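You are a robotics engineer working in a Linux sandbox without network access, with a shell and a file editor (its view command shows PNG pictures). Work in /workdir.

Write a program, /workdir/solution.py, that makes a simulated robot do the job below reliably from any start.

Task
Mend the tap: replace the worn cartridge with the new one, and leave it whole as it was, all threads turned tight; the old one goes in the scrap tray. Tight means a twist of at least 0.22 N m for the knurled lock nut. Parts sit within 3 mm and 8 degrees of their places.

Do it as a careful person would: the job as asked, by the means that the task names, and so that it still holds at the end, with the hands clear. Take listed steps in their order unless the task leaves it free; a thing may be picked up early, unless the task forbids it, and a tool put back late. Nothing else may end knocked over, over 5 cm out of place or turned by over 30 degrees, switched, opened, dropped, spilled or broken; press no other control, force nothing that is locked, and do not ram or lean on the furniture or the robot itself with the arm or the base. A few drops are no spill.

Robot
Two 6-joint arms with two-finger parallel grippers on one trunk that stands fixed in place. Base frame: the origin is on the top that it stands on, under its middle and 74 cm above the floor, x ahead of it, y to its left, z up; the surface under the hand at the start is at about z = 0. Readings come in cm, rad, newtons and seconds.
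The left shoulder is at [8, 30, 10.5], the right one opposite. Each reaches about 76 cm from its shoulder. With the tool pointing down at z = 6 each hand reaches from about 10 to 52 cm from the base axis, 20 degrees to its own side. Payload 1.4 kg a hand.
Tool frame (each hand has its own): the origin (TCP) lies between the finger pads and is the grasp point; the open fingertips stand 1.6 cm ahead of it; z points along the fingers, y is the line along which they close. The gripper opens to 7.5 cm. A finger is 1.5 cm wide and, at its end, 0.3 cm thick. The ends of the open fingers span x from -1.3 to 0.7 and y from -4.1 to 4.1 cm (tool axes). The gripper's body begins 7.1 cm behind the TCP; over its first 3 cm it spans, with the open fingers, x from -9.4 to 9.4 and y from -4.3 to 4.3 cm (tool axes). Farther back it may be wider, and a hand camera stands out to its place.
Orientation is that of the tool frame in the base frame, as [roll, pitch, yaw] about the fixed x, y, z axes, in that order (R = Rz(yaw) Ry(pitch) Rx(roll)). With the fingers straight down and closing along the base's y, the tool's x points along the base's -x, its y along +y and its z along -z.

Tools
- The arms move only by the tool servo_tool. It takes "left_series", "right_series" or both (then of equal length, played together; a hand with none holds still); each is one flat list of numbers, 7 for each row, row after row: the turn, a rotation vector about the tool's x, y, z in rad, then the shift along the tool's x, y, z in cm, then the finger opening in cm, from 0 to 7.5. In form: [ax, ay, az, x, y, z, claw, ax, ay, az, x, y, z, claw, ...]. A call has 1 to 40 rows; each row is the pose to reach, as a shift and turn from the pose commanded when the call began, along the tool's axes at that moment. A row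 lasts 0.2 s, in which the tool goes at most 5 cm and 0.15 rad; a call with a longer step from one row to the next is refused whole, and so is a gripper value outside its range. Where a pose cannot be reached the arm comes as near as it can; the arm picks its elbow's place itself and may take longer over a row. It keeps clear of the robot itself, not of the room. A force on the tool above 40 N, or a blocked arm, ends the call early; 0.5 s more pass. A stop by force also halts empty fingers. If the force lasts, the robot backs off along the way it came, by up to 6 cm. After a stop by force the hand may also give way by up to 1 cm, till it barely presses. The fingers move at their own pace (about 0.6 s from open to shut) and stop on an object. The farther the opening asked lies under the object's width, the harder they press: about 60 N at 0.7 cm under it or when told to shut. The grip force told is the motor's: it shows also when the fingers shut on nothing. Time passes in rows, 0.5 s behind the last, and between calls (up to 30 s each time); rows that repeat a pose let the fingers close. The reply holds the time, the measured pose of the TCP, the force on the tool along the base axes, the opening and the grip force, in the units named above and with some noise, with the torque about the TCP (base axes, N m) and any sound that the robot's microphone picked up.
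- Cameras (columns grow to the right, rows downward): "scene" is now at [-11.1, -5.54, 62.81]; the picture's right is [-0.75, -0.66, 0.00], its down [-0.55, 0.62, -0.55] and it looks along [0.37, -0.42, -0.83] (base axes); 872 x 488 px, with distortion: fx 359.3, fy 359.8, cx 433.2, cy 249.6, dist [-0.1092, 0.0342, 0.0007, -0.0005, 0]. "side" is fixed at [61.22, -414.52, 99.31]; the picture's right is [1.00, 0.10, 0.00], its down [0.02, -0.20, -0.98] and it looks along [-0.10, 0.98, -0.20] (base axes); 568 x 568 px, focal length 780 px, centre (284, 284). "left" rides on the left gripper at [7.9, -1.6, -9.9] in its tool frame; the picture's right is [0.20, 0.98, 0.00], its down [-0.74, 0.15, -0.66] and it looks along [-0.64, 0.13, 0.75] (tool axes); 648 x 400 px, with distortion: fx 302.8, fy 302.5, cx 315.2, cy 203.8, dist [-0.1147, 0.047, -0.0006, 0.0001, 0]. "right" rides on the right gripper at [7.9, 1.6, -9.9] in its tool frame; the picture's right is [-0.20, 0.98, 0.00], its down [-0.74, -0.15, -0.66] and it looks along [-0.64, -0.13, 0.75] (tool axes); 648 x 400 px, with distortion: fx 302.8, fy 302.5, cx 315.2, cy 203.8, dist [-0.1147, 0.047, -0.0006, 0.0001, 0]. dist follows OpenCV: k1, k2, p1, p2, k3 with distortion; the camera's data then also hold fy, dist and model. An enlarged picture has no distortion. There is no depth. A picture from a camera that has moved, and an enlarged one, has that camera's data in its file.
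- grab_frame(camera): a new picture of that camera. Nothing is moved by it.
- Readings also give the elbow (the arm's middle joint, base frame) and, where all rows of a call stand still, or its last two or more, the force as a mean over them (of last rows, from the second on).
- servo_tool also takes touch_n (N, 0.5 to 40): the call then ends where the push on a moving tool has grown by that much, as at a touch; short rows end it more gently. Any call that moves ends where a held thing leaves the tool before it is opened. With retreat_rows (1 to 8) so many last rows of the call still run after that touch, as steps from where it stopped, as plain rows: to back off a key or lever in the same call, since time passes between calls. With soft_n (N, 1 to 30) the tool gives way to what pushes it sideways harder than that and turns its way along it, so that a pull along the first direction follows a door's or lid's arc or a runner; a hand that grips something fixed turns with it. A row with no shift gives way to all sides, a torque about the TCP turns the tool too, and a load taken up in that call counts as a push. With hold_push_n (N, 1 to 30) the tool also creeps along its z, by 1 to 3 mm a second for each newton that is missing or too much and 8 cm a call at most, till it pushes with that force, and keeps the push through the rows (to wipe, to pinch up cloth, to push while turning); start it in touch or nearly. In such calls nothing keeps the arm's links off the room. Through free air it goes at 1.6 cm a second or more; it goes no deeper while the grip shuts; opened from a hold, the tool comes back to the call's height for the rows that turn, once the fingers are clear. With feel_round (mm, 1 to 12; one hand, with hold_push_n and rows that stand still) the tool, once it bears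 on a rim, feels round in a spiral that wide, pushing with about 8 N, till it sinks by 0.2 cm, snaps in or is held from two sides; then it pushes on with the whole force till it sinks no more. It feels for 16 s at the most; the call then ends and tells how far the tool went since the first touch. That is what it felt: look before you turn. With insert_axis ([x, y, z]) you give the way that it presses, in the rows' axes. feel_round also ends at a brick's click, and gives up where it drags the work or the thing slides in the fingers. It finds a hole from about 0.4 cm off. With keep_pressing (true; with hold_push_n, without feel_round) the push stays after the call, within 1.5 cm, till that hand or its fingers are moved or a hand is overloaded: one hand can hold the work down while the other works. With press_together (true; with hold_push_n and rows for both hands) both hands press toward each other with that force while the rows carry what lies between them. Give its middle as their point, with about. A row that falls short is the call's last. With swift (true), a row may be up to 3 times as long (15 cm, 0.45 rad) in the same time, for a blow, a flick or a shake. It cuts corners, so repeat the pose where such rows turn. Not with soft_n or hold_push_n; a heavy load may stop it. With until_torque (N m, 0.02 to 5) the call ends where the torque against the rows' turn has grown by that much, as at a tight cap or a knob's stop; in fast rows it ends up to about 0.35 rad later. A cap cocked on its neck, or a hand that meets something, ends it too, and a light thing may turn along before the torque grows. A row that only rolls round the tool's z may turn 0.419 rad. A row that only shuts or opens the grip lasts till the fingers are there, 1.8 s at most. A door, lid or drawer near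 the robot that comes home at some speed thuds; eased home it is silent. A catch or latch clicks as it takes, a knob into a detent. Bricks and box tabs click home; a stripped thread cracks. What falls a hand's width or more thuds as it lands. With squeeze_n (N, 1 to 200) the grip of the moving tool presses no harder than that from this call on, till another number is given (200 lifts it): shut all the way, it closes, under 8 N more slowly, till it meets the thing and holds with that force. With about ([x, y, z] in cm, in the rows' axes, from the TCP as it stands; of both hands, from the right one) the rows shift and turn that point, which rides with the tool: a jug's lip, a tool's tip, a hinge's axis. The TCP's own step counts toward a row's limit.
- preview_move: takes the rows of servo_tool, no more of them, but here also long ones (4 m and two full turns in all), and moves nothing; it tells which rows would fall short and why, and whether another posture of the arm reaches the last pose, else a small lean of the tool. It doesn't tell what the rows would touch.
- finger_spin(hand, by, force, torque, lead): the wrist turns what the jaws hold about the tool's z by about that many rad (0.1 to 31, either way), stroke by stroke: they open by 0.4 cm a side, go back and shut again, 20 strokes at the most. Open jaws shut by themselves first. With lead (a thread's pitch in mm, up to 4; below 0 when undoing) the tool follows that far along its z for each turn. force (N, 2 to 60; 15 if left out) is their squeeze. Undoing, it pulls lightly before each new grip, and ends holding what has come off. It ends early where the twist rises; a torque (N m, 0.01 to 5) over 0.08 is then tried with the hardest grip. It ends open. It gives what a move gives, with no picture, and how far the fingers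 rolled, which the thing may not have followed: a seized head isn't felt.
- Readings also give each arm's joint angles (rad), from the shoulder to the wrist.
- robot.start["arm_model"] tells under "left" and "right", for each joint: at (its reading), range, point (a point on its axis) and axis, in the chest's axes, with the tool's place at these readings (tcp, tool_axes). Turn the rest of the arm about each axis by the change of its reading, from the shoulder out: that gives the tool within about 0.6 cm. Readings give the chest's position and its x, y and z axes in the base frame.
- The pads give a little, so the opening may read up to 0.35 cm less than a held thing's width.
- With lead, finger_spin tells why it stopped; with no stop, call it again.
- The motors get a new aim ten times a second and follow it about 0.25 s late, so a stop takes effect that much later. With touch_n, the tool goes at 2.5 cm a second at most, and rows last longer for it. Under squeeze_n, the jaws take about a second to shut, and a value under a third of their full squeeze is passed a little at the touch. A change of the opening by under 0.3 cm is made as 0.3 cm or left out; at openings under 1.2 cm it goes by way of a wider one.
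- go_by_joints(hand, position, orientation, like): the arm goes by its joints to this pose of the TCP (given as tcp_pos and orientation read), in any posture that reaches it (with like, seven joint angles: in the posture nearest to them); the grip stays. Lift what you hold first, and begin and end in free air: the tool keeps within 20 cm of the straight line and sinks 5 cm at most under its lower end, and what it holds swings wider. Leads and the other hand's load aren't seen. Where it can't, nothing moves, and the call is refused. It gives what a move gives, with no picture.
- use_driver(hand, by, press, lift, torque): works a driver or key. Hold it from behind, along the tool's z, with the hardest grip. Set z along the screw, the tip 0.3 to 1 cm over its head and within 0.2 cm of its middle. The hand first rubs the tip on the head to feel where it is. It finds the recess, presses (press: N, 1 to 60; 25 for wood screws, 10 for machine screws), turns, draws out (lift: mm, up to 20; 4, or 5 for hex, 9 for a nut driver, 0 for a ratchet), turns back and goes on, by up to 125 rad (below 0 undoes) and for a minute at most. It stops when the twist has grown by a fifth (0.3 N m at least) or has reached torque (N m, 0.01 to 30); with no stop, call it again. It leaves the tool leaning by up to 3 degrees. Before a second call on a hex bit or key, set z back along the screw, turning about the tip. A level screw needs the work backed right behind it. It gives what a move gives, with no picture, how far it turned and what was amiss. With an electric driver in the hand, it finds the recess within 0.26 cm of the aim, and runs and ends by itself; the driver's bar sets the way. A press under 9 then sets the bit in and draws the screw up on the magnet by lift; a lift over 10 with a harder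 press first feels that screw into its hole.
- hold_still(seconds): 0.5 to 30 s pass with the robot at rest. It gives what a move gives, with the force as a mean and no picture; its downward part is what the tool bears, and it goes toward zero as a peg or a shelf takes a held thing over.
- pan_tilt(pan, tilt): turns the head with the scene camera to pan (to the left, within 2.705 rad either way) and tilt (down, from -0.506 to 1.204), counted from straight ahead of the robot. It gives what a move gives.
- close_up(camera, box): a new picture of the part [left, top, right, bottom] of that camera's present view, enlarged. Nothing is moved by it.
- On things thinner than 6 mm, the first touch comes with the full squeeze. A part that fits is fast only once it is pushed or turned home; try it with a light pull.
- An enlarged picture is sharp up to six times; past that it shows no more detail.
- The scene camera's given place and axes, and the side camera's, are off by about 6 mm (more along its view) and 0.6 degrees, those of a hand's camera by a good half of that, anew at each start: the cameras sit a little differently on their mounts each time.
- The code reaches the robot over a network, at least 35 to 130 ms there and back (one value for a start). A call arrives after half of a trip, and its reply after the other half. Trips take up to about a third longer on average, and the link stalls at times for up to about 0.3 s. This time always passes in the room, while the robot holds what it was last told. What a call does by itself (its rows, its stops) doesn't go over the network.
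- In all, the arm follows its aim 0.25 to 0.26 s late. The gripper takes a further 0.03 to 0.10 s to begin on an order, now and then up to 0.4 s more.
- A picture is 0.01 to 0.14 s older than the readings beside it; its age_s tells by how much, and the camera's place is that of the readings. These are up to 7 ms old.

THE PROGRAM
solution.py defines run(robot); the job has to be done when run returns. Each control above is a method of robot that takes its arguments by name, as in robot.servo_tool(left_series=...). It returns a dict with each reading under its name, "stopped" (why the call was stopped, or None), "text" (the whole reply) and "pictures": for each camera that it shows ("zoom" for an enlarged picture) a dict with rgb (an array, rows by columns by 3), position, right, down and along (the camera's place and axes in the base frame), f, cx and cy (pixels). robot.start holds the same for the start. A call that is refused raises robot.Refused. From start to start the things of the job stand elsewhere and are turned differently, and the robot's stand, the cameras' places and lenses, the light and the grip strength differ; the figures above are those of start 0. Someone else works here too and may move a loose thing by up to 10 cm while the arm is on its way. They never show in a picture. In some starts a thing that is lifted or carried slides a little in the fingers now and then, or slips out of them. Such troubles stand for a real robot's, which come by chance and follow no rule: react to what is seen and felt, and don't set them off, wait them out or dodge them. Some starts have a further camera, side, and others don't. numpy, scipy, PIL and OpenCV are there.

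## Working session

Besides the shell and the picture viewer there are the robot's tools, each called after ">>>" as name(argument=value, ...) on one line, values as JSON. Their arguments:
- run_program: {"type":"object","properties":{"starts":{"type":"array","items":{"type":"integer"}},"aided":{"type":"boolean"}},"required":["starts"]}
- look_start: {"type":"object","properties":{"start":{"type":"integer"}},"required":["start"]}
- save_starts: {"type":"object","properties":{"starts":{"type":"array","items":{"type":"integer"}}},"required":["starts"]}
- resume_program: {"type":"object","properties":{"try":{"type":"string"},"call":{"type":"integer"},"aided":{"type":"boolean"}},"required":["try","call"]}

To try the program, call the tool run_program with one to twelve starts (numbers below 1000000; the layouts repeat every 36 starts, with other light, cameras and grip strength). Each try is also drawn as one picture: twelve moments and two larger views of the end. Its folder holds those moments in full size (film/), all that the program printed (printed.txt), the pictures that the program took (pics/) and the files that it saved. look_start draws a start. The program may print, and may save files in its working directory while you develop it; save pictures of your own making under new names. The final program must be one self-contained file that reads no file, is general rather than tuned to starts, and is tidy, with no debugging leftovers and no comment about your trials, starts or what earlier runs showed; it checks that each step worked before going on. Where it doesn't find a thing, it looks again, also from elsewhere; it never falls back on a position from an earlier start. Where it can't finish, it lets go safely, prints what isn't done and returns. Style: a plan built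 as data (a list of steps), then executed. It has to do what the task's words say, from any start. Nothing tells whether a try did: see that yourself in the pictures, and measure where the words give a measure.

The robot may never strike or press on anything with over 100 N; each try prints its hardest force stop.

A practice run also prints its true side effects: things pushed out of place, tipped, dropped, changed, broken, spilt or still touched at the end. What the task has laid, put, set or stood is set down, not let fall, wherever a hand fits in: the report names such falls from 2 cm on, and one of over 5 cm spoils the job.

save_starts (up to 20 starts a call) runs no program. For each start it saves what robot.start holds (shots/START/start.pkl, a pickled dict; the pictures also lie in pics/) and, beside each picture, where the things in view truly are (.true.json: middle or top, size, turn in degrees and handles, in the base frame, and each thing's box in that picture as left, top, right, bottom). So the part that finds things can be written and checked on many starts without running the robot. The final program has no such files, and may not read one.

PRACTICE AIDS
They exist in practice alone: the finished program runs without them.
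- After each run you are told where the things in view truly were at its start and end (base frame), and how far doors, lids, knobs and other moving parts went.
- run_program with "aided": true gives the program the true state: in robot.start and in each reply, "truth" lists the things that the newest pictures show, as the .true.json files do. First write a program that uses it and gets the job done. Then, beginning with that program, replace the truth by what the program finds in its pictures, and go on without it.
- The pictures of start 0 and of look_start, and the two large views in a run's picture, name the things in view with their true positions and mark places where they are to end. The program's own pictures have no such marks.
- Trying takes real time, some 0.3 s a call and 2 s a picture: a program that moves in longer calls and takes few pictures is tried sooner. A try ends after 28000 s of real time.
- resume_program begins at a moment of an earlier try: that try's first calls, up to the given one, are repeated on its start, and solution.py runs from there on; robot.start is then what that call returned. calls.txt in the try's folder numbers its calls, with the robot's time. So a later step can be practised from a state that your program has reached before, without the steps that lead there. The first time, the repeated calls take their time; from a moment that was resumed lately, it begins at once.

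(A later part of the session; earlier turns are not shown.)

View /workdir/view/a.jpg

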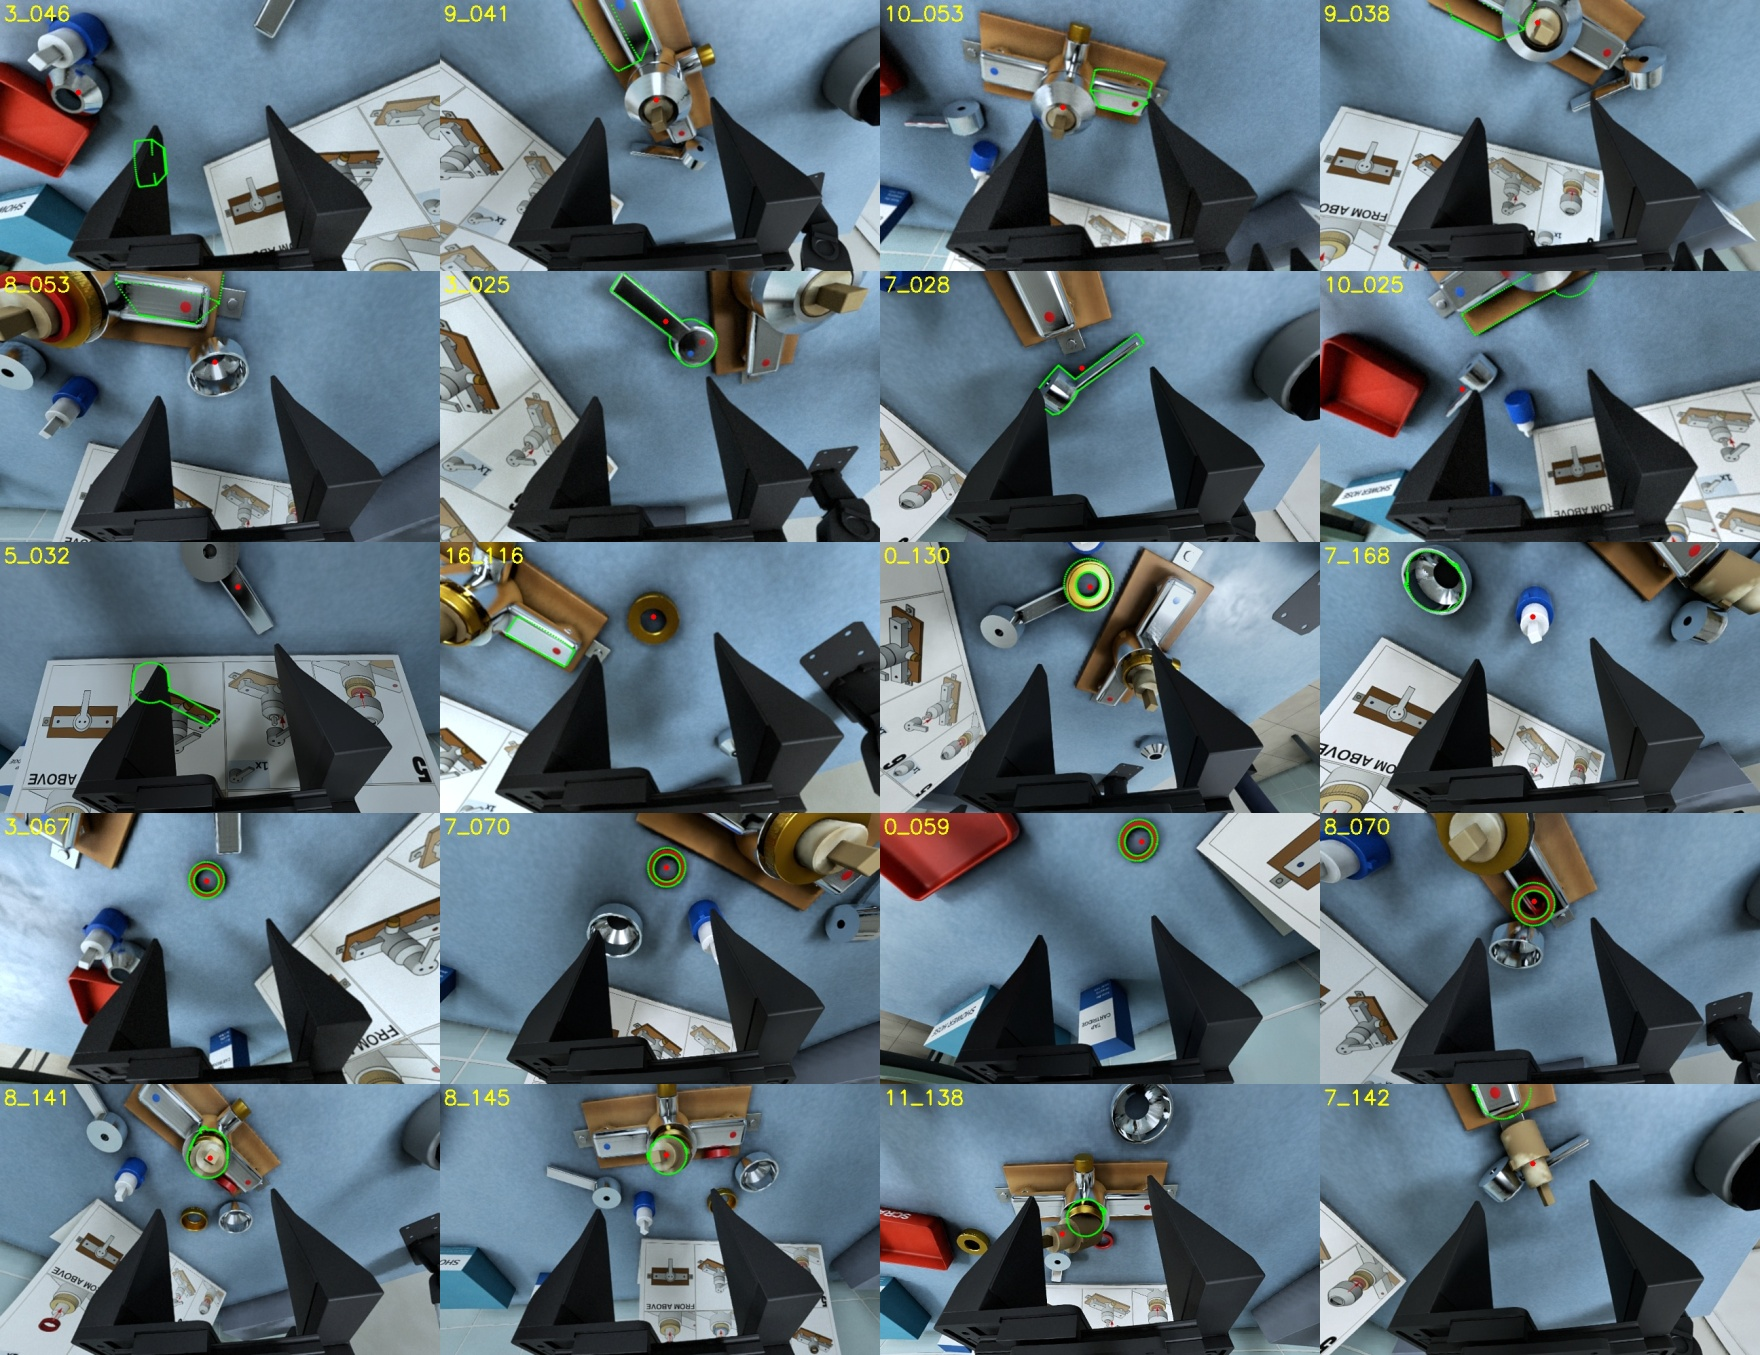

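```bash
cd /workdir; ls; wc -l src/*.py; cat mk.sh; cat src/a_geom.py src/b_parts.py
```

```text
__pycache__
ba.py
d1.py
dev.py
deveye.py
devlib.py
devrun.py
exp.py
kin.py
last.sh
mk.sh
mont.py
off.py
off2.py
pba.py
pics
runs
s1.py
shots
shots.py
solution.py
src
src_v1
src_v2
start0
summ.py
t1.py
t10.py
t11.py
t2.py
t3.py
t4.py
t5.py
t6.py
t7.py
t8.py
t9.py
view
  269 src/a_geom.py
   87 src/b_parts.py
  197 src/c_see.py
  172 src/d_scene.py
  198 src/e_hand.py
  647 src/f_job.py
 1570 total
# usage: sh mk.sh [final | exp [state file] | dev [last step [state file]]]
case "$1" in
 final) cat src/*.py > solution.py;;
 exp) cat src/*.py dev.py devrun.py exp.py > solution.py; echo "LAST = 99" >> solution.py
    if [ -n "$2" ]; then echo "RESUME = '$(base64 -w0 $2)'" >> solution.py; else echo "RESUME = None" >> solution.py; fi;;
 *) cat src/*.py dev.py devrun.py > solution.py; echo "LAST = ${2:-99}" >> solution.py
    if [ -n "$3" ]; then echo "RESUME = '$(base64 -w0 $3)'" >> solution.py; else echo "RESUME = None" >> solution.py; fi;;
esac
python3 -m py_compile solution.py && wc -l solution.py
import collections
import copy
import dataclasses

import cv2
import numpy as np
from scipy.ndimage import distance_transform_edt, maximum_filter1d
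from scipy.optimize import least_squares
from scipy.spatial import ConvexHull
from scipy.spatial.transform import Rotation

UP = np.array([0.0, 0.0, 1.0])
BENCH_COLOUR = np.array([100, 128, 150], np.float32)

Fit = collections.namedtuple("Fit", "pose information support")


# ---------------------------------------------------------------- poses

def rot(vector):
    return cv2.Rodrigues(np.asarray(vector, float))[0]


def rotvec(matrix):
    return Rotation.from_matrix(matrix).as_rotvec()


def unit(v):
    return v / np.maximum(np.linalg.norm(v, axis=-1, keepdims=True), 1e-12)


def wrap(angle, period=2 * np.pi):
    return (angle + period / 2) % period - period / 2


def turn_between(a, b):
    """The shortest rotation that takes direction a to direction b."""
    axis = np.cross(a, b)
    return rot(unit(axis) * np.arctan2(np.linalg.norm(axis), a @ b))


class Pose:
    """A rigid placement: rotation R and position p (cm)."""

    def __init__(self, R=None, p=(0, 0, 0)):
        self.R = np.eye(3) if R is None else np.array(R, float)
        self.p = np.array(p, float)

    def __matmul__(self, other):
        if isinstance(other, Pose):
            return Pose(self.R @ other.R, self.R @ other.p + self.p)
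        return np.asarray(other, float) @ self.R.T + self.p

    def inv(self):
        return Pose(self.R.T, -self.R.T @ self.p)

    def shifted(self, by):
        return Pose(self.R, self.p + by)

    def nudged(self, twist):
        """Turned about its own origin by twist[:3] and shifted by twist[3:], in the outer axes."""
        return Pose(rot(twist[:3]) @ self.R, self.p + twist[3:])

    def twist_to(self, other):
        return np.r_[rotvec(other.R @ self.R.T), other.p - self.p]

    @property
    def yaw(self):
        return np.arctan2(-self.R[0, 1], self.R[1, 1])

    @property
    def tilt(self):
        return np.arccos(np.clip(self.R[2, 2], -1, 1))


def upright(yaw, p=(0, 0, 0)):
    return Pose(rot(yaw * UP), p)


def pointing_down(yaw, p):
    return Pose(rot(yaw * UP) @ np.diag([-1.0, 1.0, -1.0]), p)


# ---------------------------------------------------------------- shapes

class Solid:
    """A shape as sampled edges, each with the normals of its two faces."""

    def __init__(self):
        self.edges = np.zeros((0, 13))
        self.tests = []

    def _add(self, point, tangent, normal_a, normal_b, crease):
        columns = np.broadcast_arrays(point, tangent, normal_a, normal_b)
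        rows = np.concatenate(columns, axis=-1).reshape(-1, 12)
        self.edges = np.vstack([self.edges, np.c_[rows, np.full(len(rows), crease)]])

    def lathe(self, profile, creases=()):
        """Adds a turned body; profile is its counter-clockwise outline as (radius, height)."""
        profile = np.array(profile, float)
        step = np.roll(profile, -1, axis=0) - profile
        normals = unit(np.c_[step[:, 1], -step[:, 0]])
        angles = np.arange(72) * np.pi / 36

        def swept(rz, turn=0.0):
            a = angles + turn
            return np.c_[rz[0] * np.cos(a), rz[0] * np.sin(a), np.full(len(a), rz[1])]

        for i, corner in enumerate(profile):
            convex = step[i - 1, 0] * step[i, 1] - step[i - 1, 1] * step[i, 0] > 0
            if corner[0] > 0 and (convex or i in creases):
                self._add(swept(corner), swept((1, 0), np.pi / 2),
                          swept(normals[i - 1]), swept(normals[i]), i in creases)
            length = np.linalg.norm(step[i])
            if normals[i, 0] > 0.1 and length > 0.4:
                for t in np.linspace(0, 1, int(length / 0.15) + 2)[1:-1]:
                    self._add(swept(corner + t * step[i]), swept(step[i] / length),
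                              swept(normals[i], -np.pi / 72), swept(normals[i], np.pi / 72), False)

        def inside(points):
            r, z = np.hypot(points[..., 0], points[..., 1]), points[..., 2]
            odd = np.zeros(r.shape, bool)
            for (r0, z0), (dr, dz) in zip(profile, step):
                if dz:
                    t = (z - z0) / dz
                    odd ^= (t >= 0) & (t < 1) & (r < r0 + t * dr)
            return odd

        self.tests.append(inside)
        return self

    def hull(self, corners, creases=False, spacing=0.12):
        """Adds the convex body that has these corners."""
        corners = np.array(corners, float)
        hull = ConvexHull(corners)
        planes = hull.equations
        for face, others in enumerate(hull.neighbors):
            for k, other in enumerate(others):
                if other > face and planes[face, :3] @ planes[other, :3] < 0.999:
                    a, b = corners[np.delete(hull.simplices[face], k)]
                    t = np.linspace(0, 1, int(np.linalg.norm(b - a) / spacing) + 3)[1:-1, None]
                    self._add(a + t * (b - a), unit(b - a), planes[face, :3], planes[other, :3], creases)
        planes = np.unique(planes.round(6), axis=0)
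        self.tests.append(lambda points: np.all(points @ planes[:, :3].T + planes[:, 3] < 0, axis=-1))
        return self

    def box(self, xs, ys, zs, creases=False, spacing=0.12):
        return self.hull([(x, y, z) for x in xs for y in ys for z in zs], creases, spacing)

    def inside(self, points):
        return np.any([test(points) for test in self.tests], axis=0)

    def hides(self, points, eye, reach=9.0):
        """Which of the points the solid hides from the eye (both in its own frame)."""
        steps = np.arange(0.08, reach, 0.12)
        return self.inside(points[:, None] + steps[:, None] * unit(eye - points)[:, None]).any(axis=1)

    def outline(self, eye):
        """Points and tangents of the edges that show from the eye."""
        point, tangent, normal_a, normal_b = np.split(self.edges[:, :12], 4, axis=1)
        front_a, front_b = (np.sum(n * (eye - point), axis=1) > 0 for n in (normal_a, normal_b))
        shown = np.flatnonzero((front_a != front_b) | (front_a & front_b & (self.edges[:, 12] > 0)))
        lifted = point[shown] + 0.02 * unit(normal_a[shown] + normal_b[shown])
        shown = shown[~self.hides(lifted, eye)]
        return point[shown], tangent[shown]


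# ---------------------------------------------------------------- pictures

class Shot:
    """A picture with its camera model; pose places the camera (x right, y down, z along)."""

    def __init__(self, picture, gain=1.0):
        self.gain = np.float32(gain)
        self.image = picture["rgb"].astype(np.float32) * self.gain
        self.size = np.array(self.image.shape[1::-1])
        self.focal = np.array([picture["f"], picture.get("fy", picture["f"])])
        self.centre = np.array([picture["cx"], picture["cy"]]) - 0.5
        self.dist = np.array(picture.get("dist", np.zeros(5)), float)
        axes = np.column_stack([picture[k] for k in ("right", "down", "along")])
        self.pose = Pose(Rotation.from_matrix(axes).as_matrix(), picture["position"])

    def placed(self, pose):
        moved = copy.copy(self)
        moved.pose = pose
        return moved

    def project(self, points):
        local = (np.asarray(points, float) - self.pose.p) @ self.pose.R
        depth = np.maximum(local[..., 2], 1e-3)
        x, y = np.clip(local[..., 0] / depth, -9, 9), np.clip(local[..., 1] / depth, -9, 9)
        k1, k2, p1, p2, k3 = self.dist
        r2 = x * x + y * y
        radial = 1 + r2 * (k1 + r2 * (k2 + r2 * k3))
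        return np.stack([x * radial + 2 * p1 * x * y + p2 * (r2 + 2 * x * x),
                         y * radial + p1 * (r2 + 2 * y * y) + 2 * p2 * x * y], -1) * self.focal + self.centre

    def rays(self, pixels):
        flat = (np.asarray(pixels, float).reshape(-1, 1, 2) - self.centre) / self.focal
        flat = cv2.undistortPointsIter(flat, np.eye(3), self.dist, None, None, (3, 30, 1e-9)).reshape(-1, 2)
        return unit(np.c_[flat, np.ones(len(flat))] @ self.pose.R.T)

    def at_height(self, pixels, z):
        rays = self.rays(pixels)
        return self.pose.p + rays * ((z - self.pose.p[2]) / rays[:, 2])[:, None]

    def within(self, pixels, margin=0):
        return np.all((pixels >= margin) & (pixels <= self.size - 1 - margin), axis=-1)

    def scale_at(self, point):
        """Pixels per cm at a point."""
        return self.focal[0] / max((point - self.pose.p) @ self.pose.R[:, 2], 1.0)

    def normals(self, points, tangents):
        pixels = self.project(points)
        along = unit(self.project(points + 0.01 * tangents) - pixels)
        return pixels, np.stack([along[..., 1], -along[..., 0]], -1)


def sample(image, pixels):
    grid = pixels.reshape(len(pixels), -1, 2).astype(np.float32)
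    values = cv2.remap(image, grid[..., 0], grid[..., 1], cv2.INTER_LINEAR, borderMode=cv2.BORDER_REPLICATE)
    return values.reshape(pixels.shape[:-1] + image.shape[2:])


def profiles(image, pixels, normals, offsets):
    """The image along each normal, averaged over three neighbouring lines."""
    sideways = np.stack([-normals[:, 1], normals[:, 0]], -1)
    lines = pixels[:, None] + offsets[:, None] * normals[:, None]
    return sum(sample(image, lines + k * sideways[:, None]) for k in (-1, 0, 1)) / 3


def nearest_edges(image, pixels, normals, width, levels=None):
    """Offset along each normal to the most likely edge, and how clear that edge is (0 to 1).

    With levels, only a fall from above the first to below the second counts."""
    reach = int(4 * width) + 8
    offsets = 0.5 * np.arange(-reach, reach + 1)
    values = profiles(image, pixels, normals, offsets).reshape(len(pixels), len(offsets), -1)
    slope = np.linalg.norm(values[:, 7:-3] - values[:, 3:-7], axis=2)
    left, mid, right = slope[:, :-2], slope[:, 1:-1], slope[:, 2:]
    offsets = offsets[6:-6]
    clear = np.where((mid >= left) & (mid > right), mid ** 2 / (mid ** 2 + 14.0 ** 2), 0)
    if levels:
        clear *= (values[:, :-12, 0] > levels[0]) & (values[:, 12:, 0] < levels[1])
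    best = np.arange(len(pixels)), np.argmax(clear * np.exp(-0.5 * (offsets / width) ** 2), axis=1)
    bend = np.minimum(left[best] + right[best] - 2 * mid[best], -1e-6)
    return offsets[best[1]] + np.clip(0.25 * (left[best] - right[best]) / bend, -0.5, 0.5), clear[best]


def solve_pose(shot, pose, points, targets, normals, weights, prior, scale):
    """Moves pose so that its points project onto the lines through targets (robustly).

    prior is (pose, axes, spreads): the spreads of turn and shift along those axes.
    Returns the pose, its information matrix and the misses in pixels."""
    anchor, axes, spreads = prior
    stiff = np.kron(np.eye(2), axes.T) / np.asarray(spreads, float)[:, None]
    for _ in range(5):
        world = pose @ points
        pixels = shot.project(world)
        miss = np.sum((targets - pixels) * normals, axis=1)
        slope = np.stack([np.sum((shot.project(world + 1e-3 * e) - pixels) * normals, axis=1)
                          for e in np.eye(3)], 1) * 1e3
        jacobian = np.c_[np.cross(world - pose.p, slope), slope]
        w = weights / (1 + (miss / scale) ** 2) / (3 * scale) ** 2
        information = jacobian.T @ (w[:, None] * jacobian) + stiff.T @ stiff
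        pull = jacobian.T @ (w * miss) + stiff.T @ stiff @ pose.twist_to(anchor)
        pose = pose.nudged(np.linalg.solve(information, pull))
    return pose, information, miss


# ---------------------------------------------------------------- what the things look like

BOARD = np.array([4.49, 9.99, 0.2, 0.67])
BODY_DOTS = np.array([(0, 7.505, 3.557), (0, -7.505, 3.557)])
BODY_TOP, STEM_TOP = 7.1, 11.2
THREAD_PITCH, THREAD_LENGTH = 0.15, 0.48
TRAY = np.array([6.5, 5.5, 2.8])
TRAY_FLOOR = 0.4
FINGER_OUTLINE = np.array([(0.63, 0.63, -0.5), (0.604, 0.278, 1.575), (0.604, 0, 1.575),
                           (-0.47, 0, 1.585), (-1.665, 0, 0.3), (-4.135, 0.16, -2.5)])


def fingers_solid(opening):
    solid = Solid()
    waist = [(x, y, -0.7) for x in (0.65, -2.6) for y in (0, 0.7)]
    tip = [(x, y, 1.62) for x in (0.65, -0.5) for y in (0, 0.32)] + [(-1.7, 0, 0.3)]
    root = [(x, y, -7.1) for x in (0.65, -7) for y in (0, 2.5)] + [(0.65, 2.5, -5.4)]
    for side in (-1, 1):
        for corners in (tip + waist, waist + root):
            solid.hull((np.array(corners) + [0, opening / 2, 0]) * [1, side, 1], spacing=0.9)
    return solid.box((-9.4, 2.2), (-6.5, 6.5), (-10, -7.1), spacing=1.5)


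def cartridge_body():
    return Solid().lathe([(0, 0), (1.58, 0), (1.75, 0.17), (1.75, 3.4), (1.65, 3.5), (1.2, 3.5),
                          (1.2, 5.54), (1.09, 5.65), (0, 5.65)], creases=(5,))


def with_keys(solid):
    """Adds the cartridge's square stem and its two lugs."""
    solid.box((-0.445, 0.445), (-0.445, 0.445), (5.55, 7.6), spacing=0.07)
    for side in (-1, 1):
        solid.box((-0.235, 0.235), (1.6 * side, 2.045 * side), (2.66, 3.48), spacing=0.07)
    return solid


def lever_solid():
    handle = [(x, side * y, z) for side in (-1, 1) for x, low, high in ((-1.2, 1.99, 2.66), (-9.14, 3.1, 3.81))
              for y, z in ((0.79, low), (0.94, low + 0.15), (0.94, high - 0.15), (0.79, high))]
    return Solid().lathe([(0, 0), (2.1, 0), (2.1, 2.56), (1.79, 2.86), (0, 2.86)]).hull(handle, spacing=0.2)


@dataclasses.dataclass(eq=False)
class Part:
    """A part of the tap; its frame has the origin under its axis and, when fitted, the tap's axes."""

    name: str
    solid: Solid
    radius: float
    height: float
    width: float            # across the fingers
    grip: float             # height of the TCP over its foot
    seat: float             # height of its foot when it is fitted
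    entry: float            # height of its foot where the close fit begins
    colour: str = ""
    keyed: bool = False
    dots: tuple = ()

    @property
    def clear(self):
        """The height of its foot at which it is just free of the tap."""
        return BODY_TOP if self.keyed else STEM_TOP

    @property
    def opening(self):
        return min(self.width + 2.0, 7.5)


CARTRIDGE_BODY, CARTRIDGE_KEYS = cartridge_body(), with_keys(Solid())
TAP_BODY = Solid().lathe([(0, 0), (2.8, 0), (2.8, 5.8), (2.1, 5.8), (2.1, 7.1), (1.7, 7.1), (1.7, 3.5), (0, 3.5)])
CARTRIDGE = dict(solid=with_keys(cartridge_body()), radius=2.05, height=7.6, width=2.4, grip=5.35,
                 seat=3.6, entry=BODY_TOP, keyed=True)
WORN = Part("worn cartridge", **CARTRIDGE)
NEW = Part("new cartridge", colour="blue", **CARTRIDGE)
NUT = Part("lock nut", Solid().lathe([(2.1, 0), (2.37, 0), (2.45, 0.08), (2.45, 1.45), (2.37, 1.53), (1.315, 1.53),
                                      (1.255, 1.47), (1.255, 1.2), (2.1, 1.2)]),
           radius=2.45, height=1.53, width=4.9, grip=1.85, seat=5.92, entry=8.05, colour="brass")
RING = Part("red ring", Solid().lathe([(1.34, 0), (1.62, 0), (1.7, 0.08), (1.7, 0.85), (1.62, 0.93), (1.34, 0.93),
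                                       (1.26, 0.85), (1.26, 0.08)]),
            radius=1.7, height=0.93, width=3.4, grip=1.75, seat=7.45, entry=9.25, colour="red")
DOME = Part("dome", Solid().lathe([(2.51, 0), (2.8, 0), (2.8, 1.92), (1.595, 3.25), (1.275, 3.25), (2.51, 1.82)],
                                  creases=(2, 3, 4)),
            radius=2.8, height=3.25, width=5.6, grip=1.95, seat=5.8, entry=7.45)
LEVER = Part("lever", lever_solid(), radius=2.1, height=3.85, width=4.2, grip=2.2, seat=9.3, entry=STEM_TOP,
             dots=((0, 0.8, 2.864), (0, -0.8, 2.864)))
```

```bash
cd /workdir; cat src/c_see.py
```

```text
# ---------------------------------------------------------------- the tap's board

def board_outline(eye, spacing=0.3):
    """Points, tangents and outward directions along the board's silhouette, in the tap's frame."""
    a, b, low, high = BOARD
    corners = np.array([(a, b), (-a, b), (-a, -b), (a, -b), (a, b)])
    rows = []
    for p, q in zip(corners[:-1], corners[1:]):
        along = unit(q - p)
        out = np.array([along[1], -along[0]])
        z = low if (eye[:2] - p) @ out > 0 else high
        rows += [np.r_[p + t * (q - p), z, along, 0, out, 0]
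                 for t in np.linspace(0.04, 0.96, int(np.abs(q - p).round().max() / spacing))]
    return np.split(np.array(rows), 3, axis=1)


def find_dots(shot, point, colour):
    """Centres of the red (colour 0) or blue (colour 2) spots that are as large as a dot at point."""
    image = shot.image
    excess = image[..., colour] - image[..., 1 - colour // 2]
    strength = excess / (2 * image[..., colour] - excess + 30)
    count, labels, stats, _ = cv2.connectedComponentsWithStats((strength > 0.36).astype(np.uint8))
    area = shot.scale_at(point) ** 2
    centres = []
    for i in range(1, count):
        x, y, w, h, size = stats[i]
        corners = np.array([(x, y), (x + w, y + h)])
        if 0.1 * area < size < 1.3 * area and size > 0.5 * w * h and shot.within(corners, 3).all():
            box = np.s_[y - 2:y + h + 2, x - 2:x + w + 2]
            weight = np.clip(1.6 * excess[box] / np.median(excess[box][labels[box] == i]) - 0.4, 0, 1)
            moments = cv2.moments(weight.astype(np.float32))
            centres.append((x - 2 + moments["m10"] / moments["m00"], y - 2 + moments["m01"] / moments["m00"]))
    return np.array(centres).reshape(-1, 2)


def with_dots(marks, shot, pose, points, dots, reach):
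    """Adds to marks (points, targets, normals, weights) the dots that lie within reach pixels of their points."""
    for point, found in zip(points, dots):
        gaps = np.linalg.norm(found - shot.project(pose @ point), axis=1)
        if len(gaps) and gaps.min() < reach:
            extra = [point] * 2, [found[gaps.argmin()]] * 2, np.eye(2), [30.0] * 2
            marks = [np.concatenate(pair) for pair in zip(marks, extra)]
    return marks


def board_marks(shot, warmth, pose, width):
    """Pairs the board's outline with the edges between wood and bench."""
    points, tangents, _ = board_outline(pose.inv() @ shot.pose.p)
    pixels, normals = shot.normals(pose @ points, tangents @ pose.R.T)
    offsets, clear = nearest_edges(warmth, pixels, -normals, width, levels=(20, -6))
    return points, pixels - offsets[:, None] * normals, normals, clear * shot.within(pixels, 4)


def sight_board(shot, guess, spreads, reach):
    """Fits the tap's board and dots; guess may be reach cm off. Returns a Fit."""
    warmth = shot.image[..., 0] - shot.image[..., 2]
    dots = [find_dots(shot, guess @ point, colour) for point, colour in zip(BODY_DOTS, (0, 2))]
    points, _, out = board_outline(guess.inv() @ shot.pose.p, 0.8)
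    steps = np.arange(-reach, reach + 0.01, 0.25)
    shifts = np.array([(x, y, 0) for x in steps for y in steps])[:, None]
    sign = np.clip(warmth / 15, -1, 1)
    trials = []
    for yaw in np.arange(-2, 3) * 0.015 * reach:
        turned = guess.nudged(np.r_[yaw * UP, 0, 0, 0])
        inner, outer = (shot.project(turned @ (points + d * out) + shifts) for d in (-0.35, 0.35))
        scores = (np.minimum(sample(sign, inner), -sample(sign, outer)).clip(0) * shot.within(inner)).sum(1)
        trials.append((scores.max(), turned.shifted(shifts[scores.argmax(), 0])))
    pose = max(trials, key=lambda trial: trial[0])[1]
    for width in np.maximum(np.array([0.6, 0.3, 0.15, 0.1]) * shot.scale_at(pose.p), 1.2):
        marks = with_dots(board_marks(shot, warmth, pose, width), shot, pose, BODY_DOTS, dots, 3 * width)
        pose, information, miss = solve_pose(shot, pose, *marks, (guess, np.eye(3), spreads), width / 4)
    weights = marks[3] * (np.abs(miss) < 0.3 * width + 0.5)
    return Fit(pose, information, weights.sum() / 300)


# ---------------------------------------------------------------- the fingers

def sight_fingers(shot, opening):
    """Where the tool's frame lies, from its fingers' outline; shot is placed in the supposed frame."""
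    rows = []
    for side in (-1, 1):
        corners = (FINGER_OUTLINE + [0, opening / 2, 0]) * [1, side, 1]
        for a, b, count in zip(corners[:-1], corners[1:], (12, 3, 6, 6, 10)):
            rows += [np.r_[a + t * (b - a), -side * unit(b - a)] for t in np.linspace(0.2, 0.8, count)]
    points, tangents = np.split(np.array(rows), 2, axis=1)
    pixels, normals = shot.normals(points, tangents)
    scale = shot.scale_at(np.zeros(3))
    steps = np.arange(-0.9, 0.91, 0.04) * scale
    shifts = np.array([(x, y) for x in steps for y in steps])[:, None]
    light = np.minimum(shot.image.max(axis=2), 90)
    contrast = sample(light, pixels + shifts + 0.1 * scale * normals) - sample(light, pixels + shifts - 0.1 * scale * normals)
    pose = Pose(p=shot.pose.R[:, :2] @ shifts[contrast.sum(axis=1).argmax(), 0] / scale)
    for width in np.array([0.15, 0.08, 0.05]) * scale:
        pixels, normals = shot.normals(pose @ points, tangents @ pose.R.T)
        offsets, clear = nearest_edges(shot.image, pixels, normals, width)
        prior = Pose(), np.eye(3), [0.003] * 3 + [0.3] * 3
        pose, information, miss = solve_pose(shot, pose, points, pixels + offsets[:, None] * normals, normals,
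                                             clear, prior, width / 4)
    return Fit(pose, information, np.mean(clear * (np.abs(miss) < 0.03 * scale)))


# ---------------------------------------------------------------- parts

def edge_field(shot, blur):
    """Per pixel, how much an edge there runs along or across, as the cosine and sine of twice its angle."""
    smooth = cv2.GaussianBlur(shot.image, (0, 0), 0.8)
    gx, gy = (cv2.Sobel(smooth, cv2.CV_32F, k, 1 - k) / 8 for k in (1, 0))
    xx, yy, xy = (gx * gx).sum(axis=2), (gy * gy).sum(axis=2), (gx * gy).sum(axis=2)
    return cv2.GaussianBlur(np.dstack([xx - yy, 2 * xy]) / (xx + yy + 6.0 ** 2)[..., None], (0, 0), blur)


def seen_outline(shot, solid, pose, screens):
    """The solid's outline (own frame) that lies in the picture and behind none of the screens."""
    points, tangents = solid.outline(pose.inv() @ shot.pose.p)
    shown = shot.within(shot.project(pose @ points), 3)
    for place, screen in screens:
        shown &= ~screen.hides(place.inv() @ (pose @ points), place.inv() @ shot.pose.p)
    return points[shown], tangents[shown]


def edge_scores(shot, field, pose, outline, shifts):
    """How well the outline follows edges, for each shift of the pose."""
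    points, tangents = pose @ outline[0], outline[1] @ pose.R.T
    if len(points) < 10:
        return np.zeros(len(shifts))
    normals = shot.normals(points, tangents)[1]
    doubled = np.c_[normals[:, 0] ** 2 - normals[:, 1] ** 2, 2 * normals[:, 0] * normals[:, 1]]
    return np.sum(sample(field, shot.project(points + shifts[:, None])) * doubled, axis=2).mean(axis=1)


def best_shift(shot, solid, pose, screens, axes, reach, depths):
    """The pose, shifted along two axes and in depth, at which the outline follows edges best."""
    steps = np.linspace(-reach, reach, 17)
    shifts = np.array([(a, b, depth) for a in steps for b in steps for depth in depths])
    shifts = shifts @ np.vstack([axes, unit(pose.p - shot.pose.p)])
    field = edge_field(shot, max(0.075 * reach * shot.scale_at(pose.p), 0.6))
    outline = [rows[::2] for rows in seen_outline(shot, solid, pose, screens)]
    return pose.shifted(shifts[edge_scores(shot, field, pose, outline, shifts).argmax()])


def refine(shot, part, pose, prior, screens, widths, solid=None):
    """Draws the part's outline onto the nearest edges; widths (cm) say how far these may be."""
    dots = [find_dots(shot, pose @ point, colour) for point, colour in zip(part.dots, (0, 2))]
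    for width in np.maximum(np.array(widths) * shot.scale_at(pose.p), 0.9):
        points, tangents = seen_outline(shot, solid or part.solid, pose, screens)
        if len(points) < 20:
            return Fit(pose, np.eye(6), 0.0)
        pixels, normals = shot.normals(pose @ points, tangents @ pose.R.T)
        offsets, clear = nearest_edges(shot.image, pixels, normals, width)
        marks = points, pixels + offsets[:, None] * normals, normals, clear
        marks = with_dots(marks, shot, pose, part.dots, dots, 5 * width)
        pose, information, miss = solve_pose(shot, pose, *marks, prior, width / 2)
    return Fit(pose, information, np.average(np.minimum(marks[3], 1) * (np.abs(miss) < width),
                                             weights=np.maximum(marks[3] / 3, 1)))


def likely_turns(shot, pose, screens):
    """The cartridge's pose, turned about its axis to where the edges of lugs and stem show best."""
    field = edge_field(shot, max(0.025 * shot.scale_at(pose.p), 0.6))
    turned = [pose @ upright(yaw) for yaw in np.radians(np.arange(-90, 90, 3))]
    outlines = [seen_outline(shot, CARTRIDGE_KEYS, p, screens + [(pose, CARTRIDGE_BODY)]) for p in turned]
    scores = np.array([edge_scores(shot, field, p, outline, np.zeros((1, 3)))[0] * len(outline[0])
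                       for p, outline in zip(turned, outlines)])
    peaks = np.flatnonzero((scores >= np.roll(scores, 1)) & (scores >= np.roll(scores, -1)))
    return [turned[i] for i in peaks[np.argsort(-scores[peaks])][:4]]


def fit_part(shot, part, guess, axes, spreads, screens, reach=0.6):
    """Fits a part near guess; spreads say how far it may turn about and shift along the axes."""
    solid = CARTRIDGE_BODY if part.keyed else part.solid
    loosest = axes.T[np.argsort(spreads[3:])[1:]]
    pose = best_shift(shot, solid, guess, screens, loosest, reach, np.arange(-3, 4) * 0.4 if min(spreads[3:]) > 0.5 else [0])
    fit = refine(shot, part, pose, (guess, axes, spreads), screens, (0.2, 0.12, 0.07, 0.04, 0.03), solid)
    if not part.keyed or fit.support < 0.3:
        return fit
    fits = [refine(shot, part, pose, (pose, axes, spreads), screens, (0.05, 0.03, 0.025))
            for pose in likely_turns(shot, fit.pose, screens)]
    return max(fits, key=lambda fit: fit.support)


def surroundings(part, pose, margin):
    """The corners of the space that a close-up of the part should show."""
    corners = np.array([(x, y, z) for x in (-1, 1) for y in (-1, 1) for z in (0, 1)])
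    corners = corners * [part.radius + margin, part.radius + margin, part.height]
    return pose @ np.vstack([corners] + [(-5.5, 0, 3)] * (part is LEVER))


def close_up(robot, camera, shot, points):
    """An enlarged picture of the part of shot that shows these points."""
    pixels = shot.project(points)
    low, high = pixels.min(axis=0), pixels.max(axis=0)
    half = shot.size / 2 * np.clip(np.max((high - low) / shot.size), 0.17, 0.98)
    middle = np.clip((low + high) / 2, half + 1, shot.size - half - 1)
    box = np.r_[middle - half, middle + half].round().tolist()
    return Shot(robot.close_up(camera=camera, box=box)["pictures"]["zoom"], shot.gain)
```

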